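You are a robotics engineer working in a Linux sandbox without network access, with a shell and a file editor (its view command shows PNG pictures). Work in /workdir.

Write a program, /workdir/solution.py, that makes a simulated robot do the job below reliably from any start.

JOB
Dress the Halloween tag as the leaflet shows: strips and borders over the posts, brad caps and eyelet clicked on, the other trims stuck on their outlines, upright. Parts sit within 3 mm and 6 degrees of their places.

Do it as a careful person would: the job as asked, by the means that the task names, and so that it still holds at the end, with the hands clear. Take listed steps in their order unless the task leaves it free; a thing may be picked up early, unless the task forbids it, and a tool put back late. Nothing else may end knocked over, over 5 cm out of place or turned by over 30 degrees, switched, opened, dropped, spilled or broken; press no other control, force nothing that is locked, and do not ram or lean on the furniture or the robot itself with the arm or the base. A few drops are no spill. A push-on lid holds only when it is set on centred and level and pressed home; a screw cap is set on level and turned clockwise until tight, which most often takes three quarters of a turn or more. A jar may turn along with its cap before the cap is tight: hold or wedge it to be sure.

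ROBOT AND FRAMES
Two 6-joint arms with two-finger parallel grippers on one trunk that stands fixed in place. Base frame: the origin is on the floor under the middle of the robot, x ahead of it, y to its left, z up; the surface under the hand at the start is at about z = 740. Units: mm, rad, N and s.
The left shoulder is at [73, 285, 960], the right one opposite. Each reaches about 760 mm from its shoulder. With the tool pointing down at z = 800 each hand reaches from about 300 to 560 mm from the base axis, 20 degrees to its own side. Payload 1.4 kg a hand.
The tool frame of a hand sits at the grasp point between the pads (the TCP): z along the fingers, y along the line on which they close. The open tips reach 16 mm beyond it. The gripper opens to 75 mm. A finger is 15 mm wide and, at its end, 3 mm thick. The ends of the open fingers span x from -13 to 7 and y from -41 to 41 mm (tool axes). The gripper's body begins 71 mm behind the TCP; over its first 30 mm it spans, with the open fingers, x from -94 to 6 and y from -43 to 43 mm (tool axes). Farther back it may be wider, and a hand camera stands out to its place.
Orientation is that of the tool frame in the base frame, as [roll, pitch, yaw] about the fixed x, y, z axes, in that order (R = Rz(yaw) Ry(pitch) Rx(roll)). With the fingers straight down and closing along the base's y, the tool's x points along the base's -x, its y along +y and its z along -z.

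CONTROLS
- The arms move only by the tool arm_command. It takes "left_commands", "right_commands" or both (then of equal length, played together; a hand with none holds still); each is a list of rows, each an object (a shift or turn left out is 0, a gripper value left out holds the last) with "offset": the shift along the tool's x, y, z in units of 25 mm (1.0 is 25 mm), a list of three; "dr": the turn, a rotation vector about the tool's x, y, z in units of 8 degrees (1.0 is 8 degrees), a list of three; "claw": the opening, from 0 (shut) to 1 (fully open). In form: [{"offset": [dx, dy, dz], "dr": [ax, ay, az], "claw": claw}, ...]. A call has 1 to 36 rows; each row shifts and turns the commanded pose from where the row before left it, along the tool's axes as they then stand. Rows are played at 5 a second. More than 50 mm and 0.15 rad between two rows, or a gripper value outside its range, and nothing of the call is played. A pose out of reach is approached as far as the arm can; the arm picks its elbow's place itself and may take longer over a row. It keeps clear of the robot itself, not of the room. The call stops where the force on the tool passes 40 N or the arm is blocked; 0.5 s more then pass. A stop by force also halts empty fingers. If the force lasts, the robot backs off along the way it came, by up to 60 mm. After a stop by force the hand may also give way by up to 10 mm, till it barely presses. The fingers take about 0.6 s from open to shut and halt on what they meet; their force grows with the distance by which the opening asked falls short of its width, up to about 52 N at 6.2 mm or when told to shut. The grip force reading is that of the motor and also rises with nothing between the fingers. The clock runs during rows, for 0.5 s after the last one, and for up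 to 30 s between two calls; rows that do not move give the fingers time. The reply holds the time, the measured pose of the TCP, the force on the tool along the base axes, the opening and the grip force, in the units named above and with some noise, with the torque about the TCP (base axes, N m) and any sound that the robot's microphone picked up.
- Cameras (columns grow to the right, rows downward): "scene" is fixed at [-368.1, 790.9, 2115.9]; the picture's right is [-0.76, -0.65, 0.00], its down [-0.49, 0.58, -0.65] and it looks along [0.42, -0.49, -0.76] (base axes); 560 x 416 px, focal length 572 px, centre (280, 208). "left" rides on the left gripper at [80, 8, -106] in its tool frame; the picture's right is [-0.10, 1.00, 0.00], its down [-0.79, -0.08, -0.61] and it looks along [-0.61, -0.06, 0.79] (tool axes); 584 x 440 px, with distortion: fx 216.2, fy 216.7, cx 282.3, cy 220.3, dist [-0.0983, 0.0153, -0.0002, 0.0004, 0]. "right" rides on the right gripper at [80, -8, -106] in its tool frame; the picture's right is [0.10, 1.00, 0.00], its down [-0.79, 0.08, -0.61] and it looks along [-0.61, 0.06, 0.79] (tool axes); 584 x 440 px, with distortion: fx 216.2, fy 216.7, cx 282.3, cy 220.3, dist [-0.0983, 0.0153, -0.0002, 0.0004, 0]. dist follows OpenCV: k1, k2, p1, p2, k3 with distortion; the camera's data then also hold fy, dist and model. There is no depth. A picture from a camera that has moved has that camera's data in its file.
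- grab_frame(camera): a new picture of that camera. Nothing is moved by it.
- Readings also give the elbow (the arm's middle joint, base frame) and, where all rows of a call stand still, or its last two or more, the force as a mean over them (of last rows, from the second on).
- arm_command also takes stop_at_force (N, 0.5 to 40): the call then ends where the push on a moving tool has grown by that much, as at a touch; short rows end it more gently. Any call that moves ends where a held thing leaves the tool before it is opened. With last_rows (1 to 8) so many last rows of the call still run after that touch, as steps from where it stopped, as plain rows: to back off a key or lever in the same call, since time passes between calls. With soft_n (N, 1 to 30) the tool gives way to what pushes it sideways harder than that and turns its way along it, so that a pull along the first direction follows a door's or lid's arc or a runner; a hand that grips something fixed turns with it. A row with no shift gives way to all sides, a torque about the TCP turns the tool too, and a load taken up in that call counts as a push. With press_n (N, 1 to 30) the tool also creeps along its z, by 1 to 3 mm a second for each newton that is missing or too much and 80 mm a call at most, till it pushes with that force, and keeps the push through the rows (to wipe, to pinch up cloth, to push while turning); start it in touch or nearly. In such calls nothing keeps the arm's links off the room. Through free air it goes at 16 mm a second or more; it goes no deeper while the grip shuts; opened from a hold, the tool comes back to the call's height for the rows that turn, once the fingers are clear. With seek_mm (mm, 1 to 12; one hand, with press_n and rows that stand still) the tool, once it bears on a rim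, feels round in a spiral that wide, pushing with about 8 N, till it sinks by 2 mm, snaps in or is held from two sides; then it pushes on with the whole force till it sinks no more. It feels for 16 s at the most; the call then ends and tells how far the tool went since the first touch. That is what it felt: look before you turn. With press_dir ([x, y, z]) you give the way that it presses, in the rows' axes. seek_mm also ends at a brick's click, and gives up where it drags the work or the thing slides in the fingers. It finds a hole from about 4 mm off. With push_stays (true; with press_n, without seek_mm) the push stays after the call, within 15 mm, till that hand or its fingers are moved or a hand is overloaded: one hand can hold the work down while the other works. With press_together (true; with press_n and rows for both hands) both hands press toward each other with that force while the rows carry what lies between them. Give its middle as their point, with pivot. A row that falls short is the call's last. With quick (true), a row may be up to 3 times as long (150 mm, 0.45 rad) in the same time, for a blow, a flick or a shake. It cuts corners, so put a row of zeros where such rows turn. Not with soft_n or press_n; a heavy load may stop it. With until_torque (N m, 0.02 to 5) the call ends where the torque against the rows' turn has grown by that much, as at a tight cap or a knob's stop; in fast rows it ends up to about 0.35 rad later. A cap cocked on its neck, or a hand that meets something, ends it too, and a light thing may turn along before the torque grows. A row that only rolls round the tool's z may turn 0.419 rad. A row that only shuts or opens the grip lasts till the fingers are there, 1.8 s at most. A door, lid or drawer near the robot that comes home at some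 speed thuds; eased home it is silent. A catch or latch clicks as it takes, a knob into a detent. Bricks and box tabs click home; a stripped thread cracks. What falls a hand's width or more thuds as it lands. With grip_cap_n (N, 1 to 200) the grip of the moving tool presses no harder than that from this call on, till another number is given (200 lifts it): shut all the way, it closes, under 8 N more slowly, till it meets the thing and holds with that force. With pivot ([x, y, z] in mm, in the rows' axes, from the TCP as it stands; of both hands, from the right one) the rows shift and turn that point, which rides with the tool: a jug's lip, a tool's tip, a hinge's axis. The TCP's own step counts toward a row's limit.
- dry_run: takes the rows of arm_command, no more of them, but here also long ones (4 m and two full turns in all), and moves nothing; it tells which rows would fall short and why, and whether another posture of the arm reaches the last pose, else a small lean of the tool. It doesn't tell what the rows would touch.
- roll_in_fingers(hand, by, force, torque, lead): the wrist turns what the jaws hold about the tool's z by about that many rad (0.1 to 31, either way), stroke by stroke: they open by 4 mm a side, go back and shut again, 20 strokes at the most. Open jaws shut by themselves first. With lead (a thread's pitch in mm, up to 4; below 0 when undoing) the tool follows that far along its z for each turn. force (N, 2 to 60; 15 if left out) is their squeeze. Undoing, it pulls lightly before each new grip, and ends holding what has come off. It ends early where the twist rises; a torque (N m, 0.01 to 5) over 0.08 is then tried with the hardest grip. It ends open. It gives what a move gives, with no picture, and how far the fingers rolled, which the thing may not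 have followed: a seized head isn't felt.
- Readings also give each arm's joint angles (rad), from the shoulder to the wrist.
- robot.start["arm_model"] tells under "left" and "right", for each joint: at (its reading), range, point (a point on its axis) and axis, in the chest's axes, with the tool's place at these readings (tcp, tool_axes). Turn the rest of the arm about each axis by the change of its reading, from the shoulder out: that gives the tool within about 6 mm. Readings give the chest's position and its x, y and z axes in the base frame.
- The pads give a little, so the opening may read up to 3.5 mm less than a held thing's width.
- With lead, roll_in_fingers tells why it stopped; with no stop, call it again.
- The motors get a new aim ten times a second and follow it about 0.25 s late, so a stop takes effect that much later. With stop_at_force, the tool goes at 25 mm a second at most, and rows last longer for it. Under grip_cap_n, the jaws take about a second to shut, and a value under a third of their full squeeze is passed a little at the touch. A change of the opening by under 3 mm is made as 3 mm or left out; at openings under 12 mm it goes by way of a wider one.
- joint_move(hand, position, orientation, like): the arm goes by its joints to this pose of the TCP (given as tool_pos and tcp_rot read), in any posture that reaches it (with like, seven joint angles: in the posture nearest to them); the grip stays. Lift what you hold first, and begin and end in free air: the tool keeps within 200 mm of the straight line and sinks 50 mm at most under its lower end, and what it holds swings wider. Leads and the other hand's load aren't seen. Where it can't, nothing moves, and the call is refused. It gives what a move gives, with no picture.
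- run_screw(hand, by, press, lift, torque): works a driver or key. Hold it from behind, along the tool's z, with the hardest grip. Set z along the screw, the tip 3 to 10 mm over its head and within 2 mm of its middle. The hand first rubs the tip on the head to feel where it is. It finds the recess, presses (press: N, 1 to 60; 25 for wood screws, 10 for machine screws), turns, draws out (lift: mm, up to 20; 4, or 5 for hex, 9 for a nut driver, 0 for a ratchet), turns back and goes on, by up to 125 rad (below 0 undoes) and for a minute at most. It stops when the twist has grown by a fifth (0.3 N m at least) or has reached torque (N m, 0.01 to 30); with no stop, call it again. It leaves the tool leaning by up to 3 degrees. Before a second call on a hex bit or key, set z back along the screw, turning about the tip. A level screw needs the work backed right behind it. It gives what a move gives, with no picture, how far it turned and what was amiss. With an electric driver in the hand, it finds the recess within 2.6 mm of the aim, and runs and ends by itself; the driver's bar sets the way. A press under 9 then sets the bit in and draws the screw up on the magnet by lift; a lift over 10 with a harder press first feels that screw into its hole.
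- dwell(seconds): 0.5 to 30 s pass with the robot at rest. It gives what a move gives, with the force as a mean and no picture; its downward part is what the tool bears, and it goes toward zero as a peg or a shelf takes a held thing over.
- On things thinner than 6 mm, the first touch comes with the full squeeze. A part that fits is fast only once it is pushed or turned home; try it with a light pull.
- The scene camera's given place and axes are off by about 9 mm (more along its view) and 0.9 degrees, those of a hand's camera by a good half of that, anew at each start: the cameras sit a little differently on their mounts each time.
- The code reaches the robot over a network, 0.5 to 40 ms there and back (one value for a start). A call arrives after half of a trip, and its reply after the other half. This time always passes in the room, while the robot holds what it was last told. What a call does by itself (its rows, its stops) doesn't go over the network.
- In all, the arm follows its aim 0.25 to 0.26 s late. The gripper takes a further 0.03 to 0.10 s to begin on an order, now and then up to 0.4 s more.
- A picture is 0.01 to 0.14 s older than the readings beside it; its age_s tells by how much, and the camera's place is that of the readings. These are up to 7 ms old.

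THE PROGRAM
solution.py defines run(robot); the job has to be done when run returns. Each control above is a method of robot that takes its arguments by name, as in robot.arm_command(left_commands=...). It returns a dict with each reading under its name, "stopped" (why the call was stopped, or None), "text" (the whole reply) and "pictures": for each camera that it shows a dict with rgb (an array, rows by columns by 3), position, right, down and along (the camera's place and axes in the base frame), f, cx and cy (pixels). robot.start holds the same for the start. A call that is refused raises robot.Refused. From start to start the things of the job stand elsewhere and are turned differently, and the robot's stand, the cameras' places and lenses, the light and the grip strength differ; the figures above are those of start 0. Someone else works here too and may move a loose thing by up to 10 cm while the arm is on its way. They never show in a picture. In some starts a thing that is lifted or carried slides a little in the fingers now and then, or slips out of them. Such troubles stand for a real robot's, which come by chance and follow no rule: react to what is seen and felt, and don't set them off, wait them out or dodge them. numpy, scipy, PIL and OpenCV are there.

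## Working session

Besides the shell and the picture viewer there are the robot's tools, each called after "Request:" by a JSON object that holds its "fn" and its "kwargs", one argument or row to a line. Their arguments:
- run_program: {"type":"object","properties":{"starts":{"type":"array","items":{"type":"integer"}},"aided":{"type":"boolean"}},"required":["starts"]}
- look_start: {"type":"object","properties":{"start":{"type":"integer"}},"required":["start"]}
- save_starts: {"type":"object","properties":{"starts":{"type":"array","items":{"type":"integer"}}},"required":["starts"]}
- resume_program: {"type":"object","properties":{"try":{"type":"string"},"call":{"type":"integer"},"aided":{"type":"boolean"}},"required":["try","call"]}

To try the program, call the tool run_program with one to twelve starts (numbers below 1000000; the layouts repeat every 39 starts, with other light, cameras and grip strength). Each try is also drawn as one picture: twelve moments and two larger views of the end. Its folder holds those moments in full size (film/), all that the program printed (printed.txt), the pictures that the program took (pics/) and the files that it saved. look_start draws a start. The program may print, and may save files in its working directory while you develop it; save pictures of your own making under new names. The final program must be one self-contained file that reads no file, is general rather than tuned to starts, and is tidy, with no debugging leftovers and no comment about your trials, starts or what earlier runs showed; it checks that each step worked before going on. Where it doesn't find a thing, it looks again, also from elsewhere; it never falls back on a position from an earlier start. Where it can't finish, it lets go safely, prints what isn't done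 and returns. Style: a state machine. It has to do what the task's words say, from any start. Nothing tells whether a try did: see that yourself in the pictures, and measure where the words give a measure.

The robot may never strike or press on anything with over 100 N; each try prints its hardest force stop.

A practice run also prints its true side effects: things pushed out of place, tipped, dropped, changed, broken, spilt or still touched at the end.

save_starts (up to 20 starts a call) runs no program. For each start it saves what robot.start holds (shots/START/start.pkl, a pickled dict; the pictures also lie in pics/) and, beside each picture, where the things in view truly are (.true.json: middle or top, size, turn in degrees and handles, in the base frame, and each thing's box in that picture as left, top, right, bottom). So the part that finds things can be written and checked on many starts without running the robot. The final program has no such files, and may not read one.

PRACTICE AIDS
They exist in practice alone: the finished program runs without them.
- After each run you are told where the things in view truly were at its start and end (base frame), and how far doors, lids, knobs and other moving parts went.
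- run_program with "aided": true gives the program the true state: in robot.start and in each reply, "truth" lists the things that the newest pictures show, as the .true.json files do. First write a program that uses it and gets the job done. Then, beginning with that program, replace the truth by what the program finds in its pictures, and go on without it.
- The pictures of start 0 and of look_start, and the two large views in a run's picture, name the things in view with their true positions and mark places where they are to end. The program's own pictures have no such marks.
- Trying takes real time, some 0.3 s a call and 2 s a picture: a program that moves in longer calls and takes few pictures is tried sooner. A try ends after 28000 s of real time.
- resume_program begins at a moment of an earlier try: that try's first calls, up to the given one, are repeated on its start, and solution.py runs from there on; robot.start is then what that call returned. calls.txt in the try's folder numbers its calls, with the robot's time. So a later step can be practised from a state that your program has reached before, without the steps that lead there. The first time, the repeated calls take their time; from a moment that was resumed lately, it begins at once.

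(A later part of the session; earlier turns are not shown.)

```bash
cd /workdir && cat src/h_job.py
```

```text
# ---------------------------------------------------------------- the job

class State(enum.Enum):
    WAKE = "find the tag and learn each arm's errors"
    CHOOSE = "take up the next place on the leaflet"
    SEARCH = "look for parts that are not known"
    APPROACH = "go over the part and find it anew"
    GRIP = "take it and see how it sits in the fingers"
    CARRY = "bring it over its place"
    SEAT = "lower it over its posts or into its hole"
    CLICK = "press it home"
    LAY = "lay it on its outline and press it on, or set it aside"
    RELEASE = "let go"
    CHECK = "see that it sits right"
    PRESS = "press a trim on once more, with the fingertips"
    RECOVER = "get clear after a setback"
    INSPECT = "look over the whole tag"
    FINISH = "take the hands away and report"
    DONE = "nothing is left"


PARKS = {"left": (250, 480, 960), "right": (260, -370, 960)}        # in the base frame
# Poses for the left hand, mirrored for the right: place, yaw, tilt and roll in degrees.
TAG_SEEKING = (((340, 150, 920), -25, 10, 0), ((380, 200, 900), -60, 10, 0), ((340, 40, 920), 0, 10, 0))    # base frame
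LESSONS = (((-70, 150, 140), -10, -5, 0), ((-100, 170, 80), -85, 5, 0), ((0, 30, 55), -60, 20, 0),
           ((-20, 30, 55), 0, 15, 0), ((-40, 10, 55), -35, -10, 15))
LOOKOUTS = at_height([*itertools.product((-150, -10, 130), (-380, -240, -100, 70, 230)), (215, -290)], BOARD_Z)
HOPS = ((0, 0), (0, 0), (1.6, 0), (-1.6, 0), (0, 1.4), (0, -1.4), (3, 0), (-3, 0))      # along and across the camera's view
RAMP = np.array([0.3, 0.55, 0.8, 1, 1, 1, 0.6, 0.2, 0])
STICKING = 12.0         # N to press a trim on
SLIDING = (3.0, 0.8, 3.0), (1.5, 6.0, 1.5)      # how far a part may slide in the fingers, mm and degrees
TRIES, SETBACKS = 24, 60        # approaches for one place, and setbacks in all, before it gives up


def mirror_pose(arm, place, yaw, tilt, roll):
    side = -arm.sign
    return frame(np.multiply(place, (1, side, 1)), tool_turn(side * yaw * DEG, tilt * DEG, side * roll * DEG))


def hover_over(tool, load=NO_POINTS):
    return raised(shifted(tool, EZ * HOVER), np.r_[FINGERTIP, BODY_SKIN, load], POST_HEIGHT + 7)


def sighting(arm, relief, tool, gap):
    """The pose from which a part is made out before it is taken: leant far, the camera meets glare or sees it too flat."""
    tilt = math.atan2(-tool[2, 0], -tool[2, 2])
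    for share in (1, 0.7, 0.4):
        pose = hover_over(tool @ about(FINGERTIP[0], EY * share * (tilt - np.clip(tilt, -8 * DEG, 22 * DEG))))
        pose = next(reachable(arm, pose, 8, 60, 0.03), None)
        if pose is not None and relief.room(pose, gap, 3) > 4:
            return pose
    return hover_over(tool)


def heading_of(tool):
    return math.atan2(-tool[0, 1], tool[1, 1])


class Job:
    """The state machine: one method for each state, which gives the next."""

    def __init__(self, robot):
        self.robot, self.arms = robot, [Arm(robot, "left"), Arm(robot, "right")]
        self.bench, self.places = Bench(), leaflet()
        self.bench.items = [Item(kind, flat(x, y, STAND_Z)) for kind, x, y in STANDS]
        self.missing, self.lookouts, self.rounds, self.setbacks = [], [], 0, 0
        self.place = self.item = self.plan = self.hold = self.goal = self.opening = self.let_go = None

    def run(self):
        state = State.WAKE
        while state is not State.DONE:
            try:
                state = getattr(self, state.name.lower())()
            except (Setback, self.robot.Refused) as why:
                print(f"Setback in {state.name.lower()}: {why}")
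                self.setbacks += 1
                state = State.RECOVER if self.setbacks < SETBACKS and state is not State.FINISH else State.FINISH

    # -- moving and looking

    def other(self, arm):
        return self.arms[arm is self.arms[0]]

    def load(self):
        return carry(self.hold.pose, self.item.kind.corners) if self.hold else NO_POINTS

    def move(self, arm, pose, gap=None):
        """Take a hand over everything to a pose."""
        self.arm = arm
        arm.renew_aim()
        relief = Relief(self.bench.bodies(but=self.hold and self.item), arm.base())
        goals = route(arm, relief, arm.pose, pose, max(arm.gap, gap or 0), self.load())
        if not goals or not arm.allows(goals):
            raise Setback(f"the {arm.side} hand has no way there")
        arm.follow(goals, gap, rest=1)
        if abs(arm.q - goals[-1]).max() > 0.03:
            arm.aim_known = False
            arm.renew_aim()

    def park(self, arm):
        if not arm.parked:
            self.move(arm, arm.base() @ frame(PARKS[arm.side], tool_turn(-arm.sign * 25 * DEG, 10 * DEG)))
            arm.parked = True

    def travel(self, arm, pose, gap=None):
        """The other hand makes way, then this one goes."""
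        self.park(self.other(arm))
        self.move(arm, pose, gap)

    def look(self, learn=True, search=0):
        """A picture from the working hand, set right by the tag where that is in view."""
        view = self.arm.snap()
        if self.hold:
            self.item.pose = self.arm.pose @ self.hold.pose
        view.heed(self.bench.blockers())
        view.anchored = self.arm.see_tag(view, search, learn) is not None
        return view

    def look_at(self, point, turn=0):
        arm, pose = viewpoint(self.arms, Relief(self.bench.bodies(), self.arm.base()), point, turn)
        if arm is None:
            return None
        self.travel(arm, pose, FULL_GAP)
        return self.look()

    def see_hold(self, mm, degrees, learn=True):
        """Look how the part sits in the fingers; the scatter is along the view, across it and in height."""
        view = self.look(learn)
        tool = view.pose @ inv(self.arm.mount())
        self.item.pose = tool @ self.hold.pose
        fit = self.bench.fit(view, self.item, level_spread(self.item.pose, mm, degrees, heading_of(tool)), 4.0)
        if fit.score < 0.7 or not fit.sure:
            slid = self.bench.fit(view, self.item, level_spread(self.item.pose, *SLIDING, heading_of(tool)), 6.0)
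            fit = slid if slid.sure and (slid.score > fit.score + 0.12 or not fit.sure) else fit
        if fit.sure:
            self.item.pose, self.hold = fit.pose, Hold(inv(tool) @ fit.pose, self.hold.width)
        return fit.sure

    def still_held(self):
        if abs(self.arm.gap - self.hold.width + 1) > 3:
            raise Setback(f"the {self.item.kind.name} is not between the fingers")

    def align(self, pose):
        """Bring the held part to a pose in the air, as closely as the arm can."""
        arm, kind = self.arm, self.item.kind
        arm.glide(pose @ inv(self.hold.pose))
        arm.steer(pose @ inv(self.hold.pose), carry(self.hold.pose, kind.anchors), 1.0, 1.2, 4)
        self.still_held()
        self.see_hold(0.3, 0.4)
        arm.steer(pose @ inv(self.hold.pose), carry(self.hold.pose, kind.anchors), 0.7, 1.0, 6)

    def planned(self, ask):
        """What a planner answers for the part in hand; if nothing, one that goes nearer to the joints' limits."""
        return next(filter(None, (ask(Planner(self.arms, self.bench, self.item, margin)) for margin in (0.06, 0.01))), None)

    def recentred(self, tool, hold, learn):
        """The tool's pose for taking the part, shifted to where a new picture shows it."""
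        item = self.item
        item.pose = tool @ hold.pose
        fit = self.bench.fit(self.look(learn), item, level_spread(item.pose, (2, 2, 0.4), 1.0), 3.0)
        return shifted(tool, (fit.pose - item.pose)[:3, 3] * (1, 1, 0) * fit.sure)

    def new_round(self, near):
        """List the points to look at for parts, beginning with this one."""
        self.lookouts = [near, *sorted(LOOKOUTS, key=lambda point: norm(point - near))]
        self.rounds += 1

    def lose(self, item):
        self.bench.items = [other for other in self.bench.items if other is not item]
        self.missing += [item] * (not item.kind.round)
        self.new_round(np.r_[item.middle[:2], BOARD_Z])

    def fault(self, view, place):
        """By how much a placed part is off, as a share of what is allowed; None if it cannot be seen."""
        item = place.item
        fit = self.bench.fit(view, item, level_spread(item.pose, (2, 2, 1.5 if place.fix is Fix.POSTS else 0.4), 2.5), 3.5)
        if not (fit.sure and view.anchored):
            return None
        item.pose = fit.pose
        turn = lean_of(fit.pose) if item.kind.round else norm(rotvec(inv(place.pose) @ fit.pose))
        high = (carry(fit.pose, item.kind.anchors) - carry(place.pose, item.kind.anchors))[:, 2].max()
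        share = max(norm((fit.pose - place.pose)[:2, 3]) / 3, turn / (6 * DEG), high / 3)
        return share / 1.8 if place.fix is Fix.POSTS else share     # on its posts, a part cannot be a little off

    # -- the states

    def wake(self):
        arm = self.arm = next(arm for arm in self.arms if not arm.taught)
        other, views = self.other(arm), []
        arm.start_over(other.base() if other.taught else arm.from_base)
        found = other.taught or self.look(search=200).anchored
        for pose in TAG_SEEKING:
            if not found:
                self.travel(arm, arm.base() @ mirror_pose(arm, *pose))
                found = self.look(search=200).anchored
        relief = Relief(self.bench.bodies(), arm.base())
        for lesson in LESSONS * found:
            poses = reachable(arm, mirror_pose(arm, *lesson), 18, 220, 0.08)
            pose = next((pose for pose in poses if relief.room(pose, FULL_GAP, 5) > 5), None)
            if pose is not None:
                self.travel(arm, pose)
                view = self.look(search=70 * (len(views) < 2))
                views += [view] * view.anchored
        if len(views) < 3:
            self.arms.reverse()
            self.setbacks += SETBACKS // 6
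            raise Setback(f"the {arm.side} hand cannot make out the tag")
        arm.taught = True
        for view in views:
            self.bench.notice(view)
        self.new_round(np.array([-90.0, -270.0, BOARD_Z]))
        return State.CHOOSE if other.taught else State.WAKE

    def choose(self):
        todo = [place for place in self.places if place.item is None]
        if not todo or todo[0].tries >= TRIES:
            return State.FINISH if todo else State.INSPECT
        self.place = place = todo[0]
        kinds = [place.kind for place in todo]
        if self.lookouts and any(len(self.bench.loose(kind)) < kinds.count(kind) for kind in kinds):
            return State.SEARCH
        self.lookouts, items = [], sorted(self.bench.loose(place.kind), key=lambda item: norm(item.middle - place.pose[:3, 3]))
        for self.item in items:
            self.plan = self.planned(lambda planner: planner.plan(place))
            if self.plan:
                return State.APPROACH
        print(f"No {place.kind.name} is in {'reach' if items else 'sight'}; looking again.")
        place.tries += TRIES // 4
        for item in items:
            view = self.look_at(item.middle, (0, 60, -60)[place.tries // 6 % 3])
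            if not (view and self.bench.confirm(view, item)):
                self.lose(item)
        if not items:
            self.new_round(place.pose[:3, 3])
        return State.CHOOSE

    def search(self):
        point = self.lookouts.pop(0)
        view = self.look_at(point, (0, 0, 60, -60)[self.rounds % 4])
        if view:
            for item in list(self.missing):
                pose = self.bench.seek(view, item, point)
                if pose is not None:
                    item.pose = pose
                    self.missing.remove(item)
                    self.bench.items.append(item)
            self.bench.notice(view)
        return State.CHOOSE

    def approach(self):
        item, old = self.item, self.plan
        self.place.tries += 1
        self.travel(old.arm, sighting(old.arm, Relief(self.bench.bodies(), old.arm.base()), old.pick.tool, old.pick.gap), old.pick.gap)
        if not self.bench.confirm(self.look(), item) or item.kind is not self.place.kind:
            print(f"The {self.place.kind.name} is not where it was.")
            if item.kind is self.place.kind:
                item.failed.append(old.pick.tool)
                self.lose(item)
            return State.CHOOSE
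        self.plan = plan = self.planned(lambda planner: planner.again(old, self.place))
        if plan is None or self.place.tries > TRIES:
            return State.CHOOSE
        change = inv(old.pick.tool) @ plan.pick.tool
        return State.GRIP if plan.arm is old.arm and norm(change[:3, 3]) < 14 and norm(rotvec(change)) < 17 * DEG else State.APPROACH

    def grip(self):
        arm, item, tool, hold = self.arm, self.item, self.plan.pick.tool, self.plan.hold
        pads = np.array([(0, side * hold.width / 2, TIP) for side in (1, -1)])
        if norm(rotvec(inv(arm.pose) @ tool)) > 12 * DEG or norm((arm.pose - tool)[:2, 3]) > 20:
            self.move(arm, hover_over(tool), self.plan.pick.gap)
            tool = self.recentred(tool, hold, True)
        arm.glide(shifted(tool, EZ * 18), pitch=5, gap=self.plan.pick.gap)
        arm.steer(shifted(tool, EZ * 18), pads, 2.0, 6.0)
        arm.glide(tool)
        arm.steer(tool, pads, 1.2, 0.6)
        tool = self.recentred(tool, hold, False)
        arm.steer(tool, pads, 1.8, 0.8)
        slip = (tool[:3, 3] - arm.pose[:3, 3]) @ tool[:3, :3] * (1, 0, 1)
        arm.grip(0, item.kind.squeeze)
        if abs(arm.gap - hold.width + 1) > 3:
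            raise Setback(f"the fingers have not closed on the {item.kind.name}")
        self.hold = Hold(shifted(hold.pose, slip), hold.width)
        arm.glide(shifted(arm.pose, EZ * 8), pitch=2.5)
        arm.glide(hover_over(tool, self.load()), pitch=5)
        self.still_held()
        self.see_hold((1.5, 0.7, 0.7), (1.0, 2.5, 1.0))
        return State.CARRY

    def carry(self):
        arm, before = self.arm, self.hold
        put = self.planned(lambda planner: planner.put(arm, self.hold, self.plan.place, True))
        if put is None:
            raise Setback(f"the {self.item.kind.name} sits badly in the fingers")
        self.goal, self.opening = put.tool @ self.hold.pose, put.gap
        self.travel(arm, hover_over(put.tool, self.load()))
        self.still_held()
        self.see_hold(0.5, 0.7)
        change = inv(before.pose) @ self.hold.pose
        if norm(change[:3, 3]) > 2 or norm(rotvec(change)) > 3 * DEG:
            return State.CARRY
        return State.SEAT if self.plan.place.fix in (Fix.POSTS, Fix.CLICK) else State.LAY

    def seat(self):
        arm, kind = self.arm, self.item.kind
        top, arm.snapped = 0.0 if kind is EYELET else POST_HEIGHT, False
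        for hop in HOPS:
            goal = shifted(self.goal, rot(EZ * heading_of(arm.pose)) @ (*hop, 0))
            self.align(shifted(goal, EZ * (top + 1.8 - carry(goal, kind.anchors)[:, 2].min())))
            arm.glide(goal @ inv(self.hold.pose), pitch=1.0, rest=1)
            for pressed in (False, True):
                if pressed:
                    arm.push(carry(self.hold.pose, kind.anchors.mean(0)), (3, 5, 5, 2))
                self.still_held()
                self.see_hold(0.4, (0.7, 0.7 if kind.round else 3.0, 0.7), learn=False)
                if arm.snapped or carry(self.item.pose, kind.anchors)[:, 2].max() < top - (2.0 if pressed else 3.0):
                    return State.CLICK if self.plan.place.fix is Fix.CLICK else State.RELEASE
            arm.glide(shifted(arm.pose, EZ * 4))
        raise Setback(f"the {kind.name} does not go {Fix.POSTS.value if top else 'into its hole'}")

    def click(self):
        for force in (24, 28, 32) if self.item.kind is EYELET else (19, 23, 27):
            if not self.arm.snapped:
                self.arm.push(carry(self.hold.pose, self.item.kind.middle), RAMP * force)
        if not self.arm.snapped:
            raise Setback(f"the {self.item.kind.name} does not click")
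        return State.RELEASE

    def lay(self):
        arm, kind = self.arm, self.item.kind
        if self.plan.place.fix is Fix.NONE:
            arm.glide(shifted(self.goal, EZ * 4) @ inv(self.hold.pose), pitch=4)
            arm.glide(shifted(self.goal, EZ * -0.7) @ inv(self.hold.pose), pitch=1.5, rest=1)
            return State.RELEASE
        for last in (False, False, True):
            self.align(shifted(self.goal, EZ * 2.2))
            arm.glide(shifted(self.goal, -EZ) @ inv(self.hold.pose), pitch=1.0, rest=1)
            self.still_held()
            self.see_hold(0.3, 0.5, learn=False)
            if last or norm((self.item.pose - self.goal)[:2, 3]) < 1.5:
                break
        arm.push(carry(self.hold.pose, kind.middle), RAMP * STICKING)
        return State.RELEASE

    def release(self):
        arm, place = self.arm, self.plan.place
        self.still_held()
        arm.play([arm.q])
        self.hold, self.let_go = None, arm.pose
        self.item.pose = self.goal if place.fix is Fix.NONE else place.pose
        arm.grip(self.opening)
        arm.glide(shifted(arm.pose, EZ * 12), pitch=2.5)
        arm.glide(hover_over(arm.pose), pitch=6, rest=1)
        if place.fix is Fix.NONE:
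            self.item.distance = math.inf
            self.bench.notice(self.look())
            if self.item not in self.bench.items:
                self.lose(self.item)
            return State.CHOOSE
        place.item, self.item.placed = self.item, True
        return State.CHOOSE if place.fix is Fix.CLICK else State.CHECK

    def check(self):
        place, item = self.place, self.item
        fault = self.fault(self.look(), place) if self.arm.pose[2, 2] < -0.88 else None
        for turn in (0, 60):
            if fault is None or turn == 0 and fault > 0.7:
                view = self.look_at(place.pose[:3, 3], turn)
                fault = view and self.fault(view, place)
        if fault is None or fault > 0.85:
            print(f"The {item.kind.name} is not right; taking it again.")
            place.item, item.placed = None, False
        return State.PRESS if item.placed and place.fix is Fix.GLUE else State.CHOOSE

    def press(self):
        arm, item, turn = self.plan.arm, self.item, self.let_go[:3, :3]
        tip = FINGERTIP[0] + EX * TIP_HALF_WIDTH * np.clip(-turn[2, 0] / 0.1, -1, 1)
        tool = frame(carry(item.pose, EZ * item.kind.height) - turn @ tip, turn)
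        if arm is not self.arm or norm((arm.pose - tool)[:3, 3]) > 40:
            self.travel(arm, hover_over(tool))
        arm.glide(shifted(tool, EZ * 6), pitch=5, gap=0)
        arm.glide(shifted(tool, -EZ), pitch=2)
        arm.push(tip, np.array([0.4, 0.8, 1, 1, 0.5, 0]) * 10)
        arm.glide(shifted(arm.pose, EZ * 4), hover_over(tool), pitch=4)
        return State.CHOOSE

    def recover(self):
        arm = self.arm
        if self.item and self.plan:
            self.item.failed.append(self.goal @ inv(self.hold.pose) if self.hold and self.goal is not None else self.plan.pick.tool)
        if self.hold and abs(arm.gap - self.hold.width + 1) > 3:
            self.item.pose, self.hold = arm.pose @ self.hold.pose, None
            self.lose(self.item)
        if not self.hold and self.plan and arm.gap < self.plan.pick.gap - 3:
            arm.grip(self.plan.pick.gap)
        arm.glide(hover_over(shifted(arm.pose, EZ * (8 - HOVER)), self.load()), pitch=4)
        arm.renew_aim()
        if not self.hold:
            return State.CHOOSE if all(arm.taught for arm in self.arms) else State.WAKE
        self.still_held()
        self.see_hold(2.0, 8.0)
        self.item.pose = arm.pose @ self.hold.pose
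        plan = self.planned(lambda planner: planner.aside(arm, self.hold, self.place))
        if plan is None:
            return State.FINISH
        self.plan = replace(plan, pick=self.plan.pick)
        return State.CARRY

    def inspect(self):
        faults = {}
        for point in ((-50, 0, 0), (30, 0, 0)):
            view = self.look_at(np.array(point, float))
            for place in self.places:
                fault = view and place.fix is Fix.GLUE and self.fault(view, place)
                faults.setdefault(place, []).extend([fault] if fault else [])
        for place, found in faults.items():
            if place.fix is Fix.GLUE and (not found or np.mean(found) > 0.9):
                print(f"The {place.kind.name} has moved; taking it again.")
                place.item.placed, place.item = False, None
        return State.FINISH if all(place.item for place in self.places) else State.CHOOSE

    def finish(self):
        for arm in self.arms:
            with contextlib.suppress(Setback, self.robot.Refused):
                if self.hold and arm is self.arm:
                    room = Relief(self.bench.bodies(but=self.item)).over(carry(arm.pose, np.r_[self.load(), FINGERTIP]))
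                    arm.glide(shifted(arm.pose, -EZ * room))
                    arm.grip(self.hold.width + 8)
                    self.hold = None
                    arm.glide(hover_over(arm.pose))
        for arm in self.arms:
            with contextlib.suppress(Setback, self.robot.Refused):
                self.park(arm)
        undone = [place for place in self.places if place.item is None]
        print("\n".join(f"Not done: the {place.kind.name} is not {place.fix.value}." for place in undone) or "The tag is dressed.")
        return State.DONE


def run(robot):
    Job(robot).run()
```

```bash
cd /workdir && cat src/g_plan.py
```

```text
# ---------------------------------------------------------------- planning a move

class Fix(enum.Enum):
    POSTS = "over its posts"
    CLICK = "clicked on"
    GLUE = "stuck on"
    NONE = "set aside"


@dataclass(eq=False)
class Place:
    """Where a part is to go, and how it is fixed there."""
    kind: Kind
    pose: np.ndarray
    fix: Fix
    item: Item = None
    tries: int = 0


def leaflet():
    """The places in the order of the leaflet."""
    return [Place(STRIP, flat(-12, -50, 0), Fix.POSTS), Place(STRIP, flat(-12, 50, 0), Fix.POSTS),
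            Place(BONES, flat(76, 0, 3), Fix.POSTS), Place(PUMPKINS, flat(-100, 0, 3), Fix.POSTS),
            *(Place(CAP, flat(*post, 6), Fix.CLICK) for post in POSTS),
            Place(CAT, flat(33, 0, 0), Fix.GLUE), Place(BAT, flat(48.7, -10, 5), Fix.GLUE),
            Place(POISON, flat(-20, 20.5, 0), Fix.GLUE), Place(VENOM, flat(-20, -20.5, 0), Fix.GLUE),
            *(Place(kind, flat(-59, y, 0), Fix.GLUE) for kind, y in zip(ROSETTES, (28, 0, -28))),
            Place(EYELET, flat(*EYELET_HOLE, 0), Fix.CLICK)]


@dataclass(eq=False)
class Hold:
    pose: np.ndarray        # of the part, in the tool's frame
    width: float
    cost: float = 0.0


@dataclass
class Stance:
    cost: float
    tool: np.ndarray
    gap: float              # how far the fingers may open there


@dataclass
class Plan:
    cost: float
    arm: Arm
    hold: Hold
    pick: Stance
    place: Place


TILTS = (-33, -26, -17, -8, 0, 8, 16, 22, 28, 34, 39, 44, 48)       # degrees; beyond them the hand meets the ground
PAD = pairs(7, TIP, -7, TIP, -32, -13, 7, -13)                      # a finger's inner face, in the tool's x and z
PAD_EDGES = ConvexHull(PAD).equations
PAD_SPOTS = np.stack(np.meshgrid(np.arange(-10, 9, 0.5), np.arange(4, 18, 0.2)), -1).reshape(-1, 2)
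PICK_GAPS = ((14, 3, 0.0), (14, 1, 0.3), (10, 1, 0.7), (6, 1, 1.8))     # opening beyond the width, margin, cost
PUT_GAPS = ((7, 2, 0.0), (7, 1, 0.2), (4, 1, 0.7), (3, 0, 1.5))
ENGAGED = 8.0           # a part whose holes are this low on the posts may be let go
HOVER = 22.0
LYING = {kind: 92 if kind is EYELET else 90 for kind in (CAP, EYELET, *ROSETTES)}     # degrees of lean


def cheapest(options):
    return min(filter(None, options), key=lambda option: option.cost, default=None)


def tilt_cost(degrees):
    return ((degrees - 6) / 30) ** 2


def strain(q):
    """How awkward the arm stands."""
    near = np.maximum(0.25 - np.minimum(q - JOINT_LOW, JOINT_HIGH - q), 0).sum()
    return (max(0.0, 1.05 - q[2]) / 0.28) ** 2 + 4 * near + 0.2 * abs(q[5]) + 0.3 * abs(q[4] - math.pi / 2)


def upward(tilt):
    """The vertical in the x and z of a tool that is tilted by so many degrees."""
    return -np.array([math.sin(tilt * DEG), math.cos(tilt * DEG)])


@functools.lru_cache(None)
def pad_spot(wall, tilt, *floors):
    """Where on the pads the middle of a part's wall lies best, and what the rest of the wall costs.

    The tool has this tilt against the part.  Each floor is a tilt against the ground and how far
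    below the middle of the wall the fingers may then reach.
    """
    spots = PAD_SPOTS
    for against, depth in floors:
        spots = spots[(spots @ upward(against)) - (PAD @ upward(against)).min() <= depth]
    if not len(spots):
        return None, math.inf
    samples = spots[:, None] + np.linspace(-0.5, 0.5, 7)[:, None] * (wall[1] - wall[0]) * upward(tilt)
    inside = -1.5 * np.log(np.exp((samples @ PAD_EDGES[:, :2].T + PAD_EDGES[:, 2]) / 1.5).sum(-1))
    cover = (1 - np.exp(-np.maximum(inside + 1, 0) / 2.5)).mean(1)
    x, z = spots[cover.argmax()]
    return np.array([x, 0, z]), 0.5 / max(cover.max() - 0.12, 1e-3)


def slants(place):
    """By how many degrees a part may lean when it is brought to this place."""
    if place.fix is Fix.NONE:
        return (0, 5, -5, 9, -9) + (15, -15, 22, -22) * (lean_of(place.pose) < 0.1) if place.kind.round else (0,)
    return (0, 3, -3, 6, -6) if place.fix is Fix.POSTS else (0, 7, 10, 12, 14, 16, 18) if place.kind is EYELET else (0,)


def standing(kind, lean):
    """How high the middle of its wall lies when a round part leans by so many degrees."""
    return float(((EZ * np.mean(kind.wall) - kind.corners) @ tipped(lean)[2]).max())


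@functools.lru_cache(None)
def flat_holds(kind):
    middle, holds = np.mean(kind.wall), []
    rolls = (0, 4, -4, 7, -7, 10, -10, 13, -13, 16, -16) if kind.tips < 0 else (0,)
    for (x, y, heading, width), flip, tilt, roll, lift in itertools.product(kind.grips, (-90, 90), TILTS, rolls, (0, 1.7)):
        spot, cost = pad_spot(kind.wall, tilt, (tilt, middle - kind.tips - lift))
        if cost < 5:
            turn = tool_turn((heading + flip) * DEG, tilt * DEG, roll * DEG)
            tool = frame((x, y, middle - width / 2 * abs(turn[2, 1])) - turn @ spot, turn)
            holds.append(Hold(inv(tool), width, cost + 2 * tilt_cost(tilt) + abs(roll) / 5 + math.hypot(x, y) / 25))
    return sorted(holds, key=lambda hold: hold.cost)


@functools.lru_cache(None)
def round_holds(kind, lean, goal_lean, final, leans):
    """Holds that take a round part from one lean to another; all angles in degrees."""
    middle, holds = np.mean(kind.wall), {}
    for tilt, sign, goal_sign, slant, lift in itertools.product(TILTS, (1, -1), (1, -1), leans, (0, 2.0, 4.0)):
        against = (tilt + sign * lean + 180) % 360 - 180
        put_tilt = (against - goal_sign * goal_lean - slant + 180) % 360 - 180
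        if TILTS[0] - 1 <= put_tilt <= TILTS[-1] + 1:
            depth = middle - kind.tips if final else standing(kind, goal_sign * goal_lean + slant) - 1.5
            spot, cost = pad_spot(kind.wall, against, (tilt, standing(kind, lean) - 1.5 - lift), (put_tilt, depth))
            if cost < 5:
                turn = tool_turn(0, against * DEG)
                hold = Hold(inv(frame(EZ * middle - turn @ spot, turn)), 2 * kind.radius,
                            cost + tilt_cost(tilt) + tilt_cost(put_tilt))
                holds.setdefault((against, *spot), hold)
    return sorted(holds.values(), key=lambda hold: hold.cost)


def resting(kind, x, y, lean=0, heading=0.0):
    """The place of a part that is set aside on the board."""
    turn = tipped(lean, heading)
    return Place(kind, frame((x, y, BOARD_Z + standing(kind, lean)) - turn @ EZ * np.mean(kind.wall), turn), Fix.NONE)


class Planner:
    """Chooses the hand, the hold and the poses that bring one part toward its place."""

    def __init__(self, arms, bench, item, margin=0.06):
        self.arms, self.item, self.kind, self.margin = arms, item, item.kind, margin
        self.poses = {arm: arm.pose for arm in arms}
        self.relief = Relief(bench.bodies(but=item), arms[0].base())
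        self.spins = np.array([flat(0, 0, 0, turn * DEG) for turn in range(0, 360, 15 if self.kind.round else 360)])
        self.here = Place(self.kind, item.pose, Fix.NONE)
        if self.kind.round:
            lean = round(lean_of(item.pose) / DEG) * is_propped(item.pose) or 90 * round(lean_of(item.pose) / DEG / 90)
            turn = tipped(LYING[self.kind] if lean == 90 else lean, math.atan2(item.pose[1, 2], item.pose[0, 2]) * (0 < lean < 180))
            self.here.pose = frame(item.middle - turn @ self.kind.middle, turn)
        self.pick, self.put, self.direct = map(functools.lru_cache(None), (self.pick, self.put, self.direct))

    def stance(self, arm, tools, costs, width, gaps, room, rise=0.0):
        """The best of these tool poses that is in reach and clear, if need be by rising.

        It is better for being like the pose that the hand has, and worse for being like one that has failed.
        """
        def like(other):
            apart = np.linalg.norm(tools[:, :3, 3] - other[:3, 3], axis=1)
            return np.exp(((tools[:, :3, :3] * other[:3, :3]).sum((1, 2)) - 3) / 0.12 - (apart / 90) ** 2)

        options, best = [], None
        costs = costs + 0.6 * (1 - like(self.poses[arm])) + 2.5 * sum(map(like, self.item.failed))
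        for k in np.flatnonzero((tools[:, 2, 2] < -0.6) & (abs(tools[:, 2, 1]) < 0.45)):
            q = arm.joints_for(tools[k], self.margin)
            if q is not None:
                options.append((costs[k] + strain(q) + self.kind.round * abs(tools[k, 2, 1]) * 8, tools[k]))
        for cost, tool in sorted(options, key=first):
            if best and cost > best.cost:
                break
            lack = max(0.0, room - self.relief.room(tool, width, 0))
            if lack <= rise and arm.joints_for(shifted(tool, EZ * HOVER), self.margin / 2) is not None:
                for extra, margin, price in gaps:
                    needed = max(lack, room - self.relief.room(tool, min(width + extra, FULL_GAP), margin))
                    if needed <= rise:
                        best = cheapest([best, Stance(cost + price + 0.2 * needed, shifted(tool, EZ * needed), width + extra)])
                    if needed <= lack:
                        break
        return best

    def pick(self, arm, hold, place, askew=False):
        """Where the tool must stand to take the part."""
        turns = [about(self.kind.middle, EX * roll * DEG) for roll in ((0, 8, -8, 16, -16) if askew else (0,))]
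        tools = np.concatenate([place.pose @ self.spins @ turn @ inv(hold.pose) for turn in turns])
        return self.stance(arm, tools, 0.0, hold.width, PICK_GAPS, 0.8)

    def put(self, arm, hold, place, lenient=False):
        """Where the tool must stand for the part to be at its place; once it is held, less room will do."""
        kind, back, room = self.kind, inv(hold.pose), -0.3 if lenient else 0.6
        closing = unit(back[:3, 1] * (1, 1, 0))
        axis = closing if kind.round else np.cross(closing, EZ)
        upright = place.pose @ self.spins @ flat(0, 0, 0, math.atan2(closing[0], closing[1]) * kind.round)
        poses = np.concatenate([upright @ about(kind.anchors.mean(0), axis * slant * DEG) for slant in slants(place)])
        if place.fix is Fix.NONE:
            poses[:, 2, 3] = 0.3 + carry(place.pose, kind.corners)[:, 2].min() - (poses[:, 2, :3] @ kind.corners.T).min(1)
        rise = 3.0 if place.fix is Fix.NONE else 2.0 * (lenient and place.fix is Fix.GLUE)
        if place.fix is Fix.POSTS:
            poses[:, 2, 3] += 1.5
            rise, room = ENGAGED - 1.5 - place.pose[2, 3], room + 0.6
        return self.stance(arm, poses @ back, np.abs(slants(place)).repeat(len(upright)) / 5, hold.width, PUT_GAPS, room, rise)

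    def direct(self, start, place):
        """The best single move from one place to another, or None."""
        kind, best = self.kind, None
        leans = (round(lean_of(end.pose) / DEG) for end in (start, place))
        askew = kind.round and start is self.here and place.fix is Fix.NONE and lean_of(start.pose) < 45 * DEG
        holds = round_holds(kind, *leans, place.fix is not Fix.NONE, slants(place)) if kind.round else flat_holds(kind)
        for hold, arm in itertools.product(holds, self.arms):
            if best and hold.cost > best.cost - 1.0:
                break
            pick = self.pick(arm, hold, start, askew)
            put = pick and self.put(arm, hold, place)
            if put:
                best = cheapest([best, Plan(hold.cost + pick.cost + put.cost + 0.3 * arm.parked, arm, hold, pick, place)])
        return best

    def spots(self):
        """Free spots on the board, the handiest first."""
        grid = np.stack(np.meshgrid(np.arange(-150, 130, 10), np.arange(-290, 300, 10)), -1).reshape(-1, 2)
        around = np.concatenate([ring(radius, 2 * radius) for radius in range(2, 31, 4)])
        free, spots = grid[(self.relief.height(grid[:, None] + around) == BOARD_Z).all(1)], []
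        for spot in sorted(free, key=lambda spot: norm(spot) + 0.5 * norm(spot - self.item.middle[:2])):
            if all(norm(spot - other) > 55 for other in spots):
                spots.append(spot)
        return spots[:8]

    def rests(self):
        """Places where the part may be set aside, in groups, each with where it would have to go next."""
        kind = self.kind
        if not kind.round:
            stands = [Place(kind, flat(x, y, STAND_Z), Fix.NONE) for owner, x, y in STANDS if owner is kind]
            for group in (stands, *([resting(kind, *spot, 0, yaw * DEG) for yaw in (0, 45, -45, 90, -90)] for spot in self.spots)):
                yield [(rest, None) for rest in group if norm(rest.pose[:3, 3] - self.item.pose[:3, 3]) > 8
                       and self.relief.over(carry(rest.pose, kind.filling * 1.1), 3) > -0.5]
            return
        if kind is not EYELET and lean_of(self.item.pose) < 125 * DEG:
            yield from ([(resting(kind, *spot), None)] for spot in self.spots)
        for spot in self.spots:
            upright = None if kind is EYELET else resting(kind, *spot)
            yield [(resting(kind, *spot, LYING[kind], heading * DEG), upright) for heading in range(0, 360, 30)]

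    def by_rest(self, reach, place):
        """The best move to a rest from which the part can go on; reach gives the move to a rest."""
        def onward(*stops):
            stops = list(filter(None, stops))
            plans = (self.direct(a, b) for a, b in zip(stops, stops[1:]))
            return sum(plan.cost if plan else math.inf for plan in plans)

        found = []
        for group in self.rests():
            ahead = [(onward(rest, then, place), rest) for rest, then in group if then is None or reach(rest)]
            plans = [(cost, reach(rest)) for cost, rest in ahead if cost < math.inf]
            found += filter(None, [cheapest(replace(plan, cost=plan.cost + cost) for cost, plan in plans if plan)])
            if len(found) == 4:
                break
        return cheapest(found)

    def plan(self, place):
        """The next move; where the direct one is awkward, a way over a rest is weighed against it."""
        plan = self.direct(self.here, place)
        if plan and (plan.cost < 10.5 or self.kind.round):
            return plan
        return cheapest([plan, self.by_rest(lambda rest: self.direct(self.here, rest), place)])

    def again(self, old, place):
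        """The next move after a closer look; the rest that was chosen stays, if it is still free and needed."""
        rest = old.place
        if rest is not place and self.relief.over(carry(rest.pose, self.kind.filling), 5) > -1:
            plan = self.direct(self.here, rest)
            if plan and not (self.kind.round and self.direct(self.here, place)):
                return plan
        return self.plan(place)

    def aside(self, arm, hold, place):
        """Where a part that is in the hand can be set aside."""
        def reach(rest):
            put = self.put(arm, hold, rest)
            return put and Plan(put.cost, arm, hold, None, rest)

        return self.by_rest(reach, place)


def viewpoint(arms, relief, point, turn):
    """A hand and a pose from which its camera looks at a point, if it can from a side turned by so much."""
    options = []
    for arm, yaw, tilt, distance in itertools.product(arms, range(-90, 91, 30), (-10, 5, 20, 35), (200, 240)):
        away = point - carry(arm.base(), (60, -300 * arm.sign, 0))
        rotation, mount = tool_turn(math.atan2(away[1], away[0]) + yaw * DEG, tilt * DEG), arm.mount()
        tool = frame(point - rotation @ (mount[:3, 2] * distance + mount[:3, 3]), rotation)
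        tool = raised(tool, np.r_[BODY_SKIN, FINGERTIP], relief.highest + 18)
        q = arm.joints_for(tool, 0.1)
        if q is not None and relief.room(tool, FULL_GAP, 5) > 8:
            cost = strain(q) + abs(yaw - turn) / 40 + tilt / 20 + distance / 50 + 0.5 * arm.parked
            options.append((cost, arm, tool))
    return min(options, key=first, default=(0, None, None))[1:]
```

```bash
cd /workdir && cat src/e_room.py src/f_bench.py
```

```text
# ---------------------------------------------------------------- keeping clear

def blocks(half_x, half_y, top, *centres):
    return [prism(box(-half_x, half_x, -half_y, half_y) + centre, BOARD_Z, top) for centre in pairs(*centres)]


# What is built onto the board: the tag with its posts and its nest, and the stands that the parts come on.
POST_BODIES = [prism(ring(2.5, 8, post), 0, POST_HEIGHT) for post in POSTS]
FIXTURES = [prism(BOARD, TABLE_Z, BOARD_Z), prism(TAG_OUTLINE, BOARD_Z, 0), *POST_BODIES,
            *blocks(11, 3, 0, 65, 63, 65, -63, -82, 63, -82, -63), *blocks(3, 10, 0, 123, 24, 123, -24, -123, 24, -123, -24),
            *blocks(5, 5, STAND_Z, 60, 105, 60, -105, -60, 105, -60, -105), *blocks(6, 6, STAND_Z, 35, 200, 35, 260),
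            *blocks(10.5, 6, STAND_Z, 100, 200, 100, 260), *blocks(21, 32, STAND_Z, -40, 230),
            *blocks(3, 11, STAND_Z, -124, 230), *blocks(9, 12, STAND_Z, 95, -190, 95, -270),
            *blocks(9, 9, STAND_Z, 20, -170, 20, -230, 20, -290), *blocks(10, 10, STAND_Z, -60, -230)]
LEAFLET_FOOT, LEAFLET_LEAN, LEAFLET_TOP, LEAFLET_HALF_WIDTH = 164, 25 * DEG, 262, 215
LEAFLET = pairs(0, -13, 128, 262, 200, -13).repeat(2, 0)
LEAFLET = np.c_[LEAFLET[:, 0] + LEAFLET_FOOT, [LEAFLET_HALF_WIDTH, -LEAFLET_HALF_WIDTH] * 3, LEAFLET[:, 1]]
FLOOR = at_height(box(-600, TABLE_FRONT, -700, 700), TABLE_Z)
CLOTH = prism(pairs(150, -470, 170, -420, 210, -397, 258, -352, 330, -400, 330, -560, 165, -550), TABLE_Z, 40)
WALL = prism(box(-520, 360, -700, -610), TABLE_Z, 1000)
SHELF_CORNER = (146, 0, 890)        # the upper front edge of the robot's own shoulder plate, in the base frame
BODY_ROOM = 4.0


def skin(rings, pitch):
    """Points round a body that is given as rectangles: z, x range, y range."""
    return np.concatenate([edge(box(*cut[1:]), cut[0], LIGHT, pitch)[:, :3] for cut in rings] +
                          [at_height(box(*cut[1:]), cut[0]) for cut in rings])


def finger_rings(*levels):
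    return [[np.interp(-z, -FINGER_CUTS[:, 0], column) for column in FINGER_CUTS.T] for z in levels]


FINGER_SKIN = np.r_[skin(finger_rings(TIP, 12, 9, 6, 3, 0), 3.5), skin(finger_rings(-4, -8, -13, -18, -24, -32), 7)]
BODY_SKIN = np.r_[skin([(-43, -92, 8, -36, 36), (-64, -94, 11, -45, 45), (-125, -94, 11, -45, 45), (-190, -94, 11, -45, 45)], 18),
                  skin([(z, 66, 102, -24, 24) for z in (-97, -138)], 10)]


@functools.lru_cache(256)
def finger_points(gap):
    return np.r_[FINGER_SKIN + EY * gap / 2, (FINGER_SKIN + EY * gap / 2) * (1, -1, 1)]


class Relief:
    """The heights of all that a hand must keep off, as maps with cells of 1 mm."""

    CORNER, CELLS = np.array([-520, -700]), (880, 1400)

    def __init__(self, bodies, base=None):
        heights = np.full(self.CELLS, TABLE_Z, np.float32)
        self.highest = max(corners[:, 2].max() for corners in bodies)
        for corners in sorted([*bodies, CLOTH, WALL], key=lambda corners: corners[:, 2].max()):
            outline = np.round((corners[:, :2] - self.CORNER)[:, ::-1] * 8).astype(np.int32)
            cv2.fillConvexPoly(heights, cv2.convexHull(outline), float(corners[:, 2].max()), shift=3)
        x, y = (np.arange(count) + low for count, low in zip(self.CELLS, self.CORNER))
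        slope = np.minimum((x[x > LEAFLET_FOOT] - LEAFLET_FOOT) / math.tan(LEAFLET_LEAN) + TABLE_Z + 10, LEAFLET_TOP)
        heights[np.ix_(x > LEAFLET_FOOT, abs(y) < LEAFLET_HALF_WIDTH)] = slope[:, None]
        if base is not None:
            shelf = carry(base, SHELF_CORNER)
            heights[x < shelf[0]] = np.maximum(heights[x < shelf[0]], shelf[2])
        self.maps = {0: heights}

    def height(self, points, margin=0):
        """The ground under points, taking in what stands up to the margin aside."""
        if margin not in self.maps:
            self.maps[margin] = cv2.dilate(self.maps[0], cv2.getStructuringElement(cv2.MORPH_ELLIPSE, (2 * margin + 1,) * 2))
        cells = np.clip(np.round(np.asarray(points)[..., :2] - self.CORNER).astype(int), 0, np.array(self.CELLS) - 1)
        return self.maps[margin][cells[..., 0], cells[..., 1]]

    def over(self, points, margin=0):
        return (points[..., 2] - self.height(points, margin)).min(-1)

    def room(self, tool, gap, margin=1):
        """How far the hand could sink from this pose before it touches."""
        return min(self.over(carry(tool, finger_points(round(gap))), margin), self.over(carry(tool, BODY_SKIN), 5) - BODY_ROOM)


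def raised(tool, points, level):
    """The tool lifted until none of these points that ride with it is under the level."""
    return shifted(tool, EZ * max(0.0, level - carry(tool, points)[:, 2].min()))


def reachable(arm, pose, step, most, margin=0.0):
    """The poses in reach, of those that lie step by step from this one toward the arm's handiest spot."""
    toward = unit((carry(arm.base(), (350, -220 * arm.sign, 0)) - pose[:3, 3]) * (1, 1, 0))
    poses = (shifted(pose, toward * by) for by in range(0, most, step))
    return (pose for pose in poses if arm.joints_for(pose, margin) is not None)


def route(arm, relief, start, goal, gap, load=NO_POINTS):
    """Joint angles that lead from one pose over everything to another, or None."""
    points = np.r_[finger_points(round(gap))[::3], BODY_SKIN, load]
    level = relief.highest + 12

    def leg(a, b):
        ends = arm.joints_for(a), arm.joints_for(b)
        if ends[0] is None or ends[1] is None:
            return None
        count = int(max(norm(b[:3, 3] - a[:3, 3]) / 28, abs(ends[1] - ends[0]).max() / 0.085, norm(rotvec(inv(a) @ b)) / 0.085)) + 2
        goals = []
        for time in np.arange(1, count + 1) / count:
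            share = time - math.sin(2 * math.pi * time) / (4 * math.pi)
            swung = arm.pose_at(ends[0] + (ends[1] - ends[0]) * share)
            straight = frame(a[:3, 3] + (b[:3, 3] - a[:3, 3]) * share, swung[:3, :3])
            for pose in (raised(straight, points, level), raised(swung, points, level)):
                q = arm.joints_for(pose)
                if q is not None and relief.over(carry(pose, points), 5) > 3:
                    break
            else:
                return None
            goals.append(q)
        return goals

    up, down = (next(reachable(arm, raised(end, points, level), 5, 60), None) for end in (start, goal))
    if up is None or down is None:
        return None
    hubs = [arm.base() @ frame((x, -arm.sign * y, z), tool_turn(arm.sign * yaw * DEG, 10 * DEG))
            for x, y, z, yaw in ((360, 230, 850, 15), (330, 300, 940, 0), (340, 100, 900, 35))]
    for stops in ([], *([hub] for hub in hubs), *([shifted(up, EZ * 70), hub, shifted(down, EZ * 70)] for hub in hubs)):
        stops = [up, *stops, down]
        legs = [leg(a, b) for a, b in zip(stops, stops[1:])]
        if None not in legs:
            rise = [arm.joints_for(blend(start, up, share)) for share in (0.1, 0.25, 0.5, 0.8, 1, 1)]
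            fall = [arm.joints_for(blend(down, goal, share)) for share in (0.4, 0.75, 1)]
            goals = rise * int(up[2, 3] > start[2, 3] + 4) + sum(legs, []) + fall * int(down[2, 3] > goal[2, 3] + 1)
            return [q for q in goals if q is not None]
    return None


# ---------------------------------------------------------------- what lies where

STANDS = [(STRIP, 0, 105), (STRIP, 0, -105), (PUMPKINS, 100, 230), (BONES, 35, 230), (CAT, -40, 230), (BAT, -124, 230),
          (POISON, 95, -190), (VENOM, 95, -270)]
SIGHT, FAR_SIGHT = 240.0, 330.0     # how far a round part cannot be missed, and can still be told
PALE_FIXTURES = [corners for corners in FIXTURES if corners[:, 2].max() == STAND_Z] + [LEAFLET, FLOOR]


def tipped(degrees, heading=0.0):
    """The turn that leans a part's axis so far toward this heading."""
    return rot(EZ * heading) @ rot(EY * degrees * DEG)


def lean_of(pose):
    return math.acos(np.clip(pose[2, 2], -1, 1))


# How a round part may rest: its lean in degrees, the headings to try, whether it is propped on something,
# and the handicap of that guess.
RESTS = [(CAP, 0, 1, False, 0), (CAP, 180, 1, False, 0), (CAP, 90, 12, False, 0.08),
         (EYELET, 92, 24, False, 0), (EYELET, 120, 12, True, 0.12), (EYELET, 65, 12, True, 0.15),
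         (EYELET, 0, 1, False, 0.2), (EYELET, 180, 1, False, 0.2),
         *((kind, *rest) for kind in ROSETTES
           for rest in ((0, 1, False, 0), (25, 8, True, 0.06), (180, 1, False, 0.12), (90, 8, False, 0.12)))]


def sighted(eye, point, height):
    """Where the line of sight through a point has this height."""
    return eye + (point - eye) * (eye[2] - height) / (eye[2] - point[2])


def levels_along(ground, eye, point, above):
    """The levels on which a thing may lie whose middle, so far above them, is on this line of sight."""
    def near(level):
        return set(np.round(ground.height(sighted(eye, point, level + above)[:2] + ring(3, 4))).tolist())

    met = {level for level in set.union(*map(near, (TABLE_Z, BOARD_Z, STAND_Z))) if level < 15}
    return [level for level in met if level in near(level)] or sorted(met)[:1]


def settled(ground, eye, kind, pose):
    """A propped part, slid along the line of sight to where it just touches the ground."""
    steps = np.arange(-12.0, 12.5)
    shifts = steps[:, None] * unit(pose[:3, 3] - eye)
    gaps = ground.over(carry(pose, kind.filling) + shifts[:, None])
    return shifted(pose, shifts[np.argmin(abs(gaps) + 0.15 * abs(steps))])


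def is_propped(pose):
    return 4 < (lean_of(pose) / DEG) % 90 < 86


def level_spread(pose, mm, degrees, yaw=0.0):
    """Covariance of a pose in its own axes, from its scatter along and about level axes with this yaw."""
    own = np.kron(np.eye(2), pose[:3, :3].T @ rot(EZ * yaw))
    return own @ spread(mm, degrees) @ own.T


def resting_doubt(pose, sideways, propped, yaw=15.0):
    """Covariance of a thing that lies level or else is propped on something."""
    height, lean = (3.0, 20.0) if propped else (0.3, 0.5)
    return level_spread(pose, (sideways, sideways, height), (lean, lean, yaw))


@dataclass(eq=False)
class Item:
    """One part of the kit, where it was last seen."""
    kind: Kind
    pose: np.ndarray
    distance: float = math.inf                      # from how far
    placed: bool = False
    failed: list = field(default_factory=list)      # the poses of the tool from which it could not be taken

    @property
    def middle(self):
        return carry(self.pose, self.kind.middle)

    def corners(self):
        return [carry(self.pose, body.corners) for body in self.kind.bodies]

    def off_sight(self, eye, point):
        """How far it lies beside the line of sight through a point."""
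        return norm(np.cross(self.middle - eye, unit(point - eye)))


class Bench:
    """The parts that have been found, kept up to date from each picture."""

    def __init__(self):
        self.items = []

    def loose(self, kind):
        return [item for item in self.items if item.kind is kind and not item.placed]

    def bodies(self, but=None):
        return FIXTURES + [corners for item in self.items if item is not but for corners in item.corners()]

    def blockers(self, but=None):
        return [(body, item.pose) for item in self.items if item is not but for body in item.kind.bodies]

    def ground(self, but=None):
        """The heights of what may bear a loose part."""
        flats = [corners for item in self.items if item is not but and not item.kind.round for corners in item.corners()]
        return Relief([corners for corners in FIXTURES if corners[:, 2].max() < POST_HEIGHT] + flats)

    def identify(self, view, ground, hue, point):
        """The round part that best explains a patch of this hue, or None."""
        eye, guesses, results = view.pose[:3, 3], [], []
        pale = PALE_FIXTURES + [corners for item in self.items if not item.kind.round for corners in item.corners()]
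        for level in levels_along(ground, eye, point, 7):
            portrait = Portrait(view, sighted(eye, point, level + 7), hue, pale)
            for kind, lean, count, propped, handicap in RESTS:
                if kind.hue == hue and portrait.share_seen > 0.85:
                    turns = [tipped(lean, 2 * math.pi * k / count) for k in range(count)]
                    share, middle, turn = max(((*portrait.match(kind, turn), turn) for turn in turns), key=first)
                    middle = sighted(eye, middle, level + ((kind.middle - kind.corners) @ turn[2]).max())
                    guesses.append((share - handicap, kind, frame(middle - turn @ kind.middle, turn), propped))
        for merit, kind, guess, propped in guesses:
            if merit > max(0.4, max(map(first, guesses)) - 0.15):
                fit = view.fit(kind.shape, guess, resting_doubt(guess, 2.0, propped), view.reach(guess, 2.0))
                if fit.score > 0.3 and merit + 0.5 * fit.score > 0.85:
                    pose = settled(ground, eye, kind, fit.pose) if propped else fit.pose
                    results.append((merit + 0.5 * fit.score, Item(kind, pose, norm(pose[:3, 3] - eye))))
        return max(results, key=first)[1] if results else None

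    def notice(self, view):
        """Take in the round parts that a picture shows anew or from nearer, and forget those that are gone."""
        eye, ground = view.pose[:3, 3], self.ground()
        known = {hue: [corners for item in self.items if item.kind.hue == hue and (item.placed or not item.kind.round)
                       for corners in item.corners()] + [LEAFLET, FLOOR] + POST_BODIES * (hue == GOLD_HUE) for hue in HUES}
        view.heed([])
        patches = view.patches(known)
        for item in [item for item in self.items if item.kind.round and not item.placed]:
            distance = norm(item.middle - eye)
            if distance < min(SIGHT, 1.2 * item.distance) and self.in_view(view, item):
                if not any(hue == item.kind.hue and item.off_sight(eye, point) < 12 for hue, point in patches):
                    self.items.remove(item)
        for hue, point in patches:
            same = [item for item in self.items if item.kind.round and item.kind.hue == hue and item.off_sight(eye, point) < 12]
            old = min(same, key=lambda item: item.off_sight(eye, point), default=None)
            if old is None and norm(point - eye) < FAR_SIGHT or old and norm(old.middle - eye) < 0.85 * old.distance:
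                view.heed(self.blockers(but=old))
                new = self.identify(view, ground, hue, point)
                if new:
                    self.enter(new, old)

    def enter(self, new, old=None):
        """Note a sighting; it stands for any loose part that was thought to be in that spot."""
        twins = [item for item in self.items if item.kind.round and norm(item.middle - new.middle) < 11]
        old = old or next(iter(twins), None)
        if old is None:
            self.items.append(new)
        elif not old.placed:
            old.kind, old.pose, old.distance = new.kind, new.pose, new.distance
            self.items = [item for item in self.items if item is old or item.placed or item not in twins]

    def in_view(self, view, item):
        view.heed(self.blockers(but=item))
        return view.sees(item.middle + at_height(ring(8, 6), 3), 2.0).all()

    def fit(self, view, item, cov, slack):
        """Fit a part that is within the slack of where it is thought to be."""
        view.heed(self.blockers(but=item))
        return view.best_fit(item.kind.shape, item.pose, cov, view.reach(item.pose, slack))

    def seek(self, view, item, centre):
        """The pose of a flat part that lies anyhow around this point, or None."""
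        kind, eye, ground, results = item.kind, view.pose[:3, 3], self.ground(but=item), []
        view.heed(self.blockers(but=item))
        step = min(3.0 / kind.radius, 0.15)
        count = int(math.pi / step / (2 if kind in TWO_FACED else 1))
        guesses = [(item.pose, is_propped(item.pose))]
        for found in view.scan(kind.shape, centre, 115, -1.0, yaw_of(item.pose) + np.arange(-count, count + 1) * step):
            for level, propped in ((STAND_Z, False), (0, False), (BOARD_Z, False), (TABLE_Z, False), (-1, True)):
                top = sighted(eye, found[:3, 3] + EZ * kind.height, level + kind.height)
                guesses.append((flat(*top[:2], level, yaw_of(found)), propped))
        for guess, propped in guesses:
            if abs(ground.over(carry(guess, kind.filling))) < (12 if propped else 1.6):
                fit = view.fit(kind.shape, guess, resting_doubt(guess, 3.0, propped, 4.0), view.reach(guess, 3.0))
                if fit.sure:
                    pose = settled(ground, eye, kind, fit.pose) if propped else fit.pose
                    results.append((fit.count * fit.score * (0.8 if propped else 1.0), pose))
        return max(results, key=first)[1] if results else None

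    def confirm(self, view, item):
        """Find a part anew in a picture that was aimed at it; tell whether it is there."""
        item.distance = math.inf
        self.notice(view)
        if not item.kind.round:
            pose = self.seek(view, item, item.pose[:3, 3])
            item.pose = item.pose if pose is None else pose
            return pose is not None
        return item in self.items and item.distance < math.inf
```

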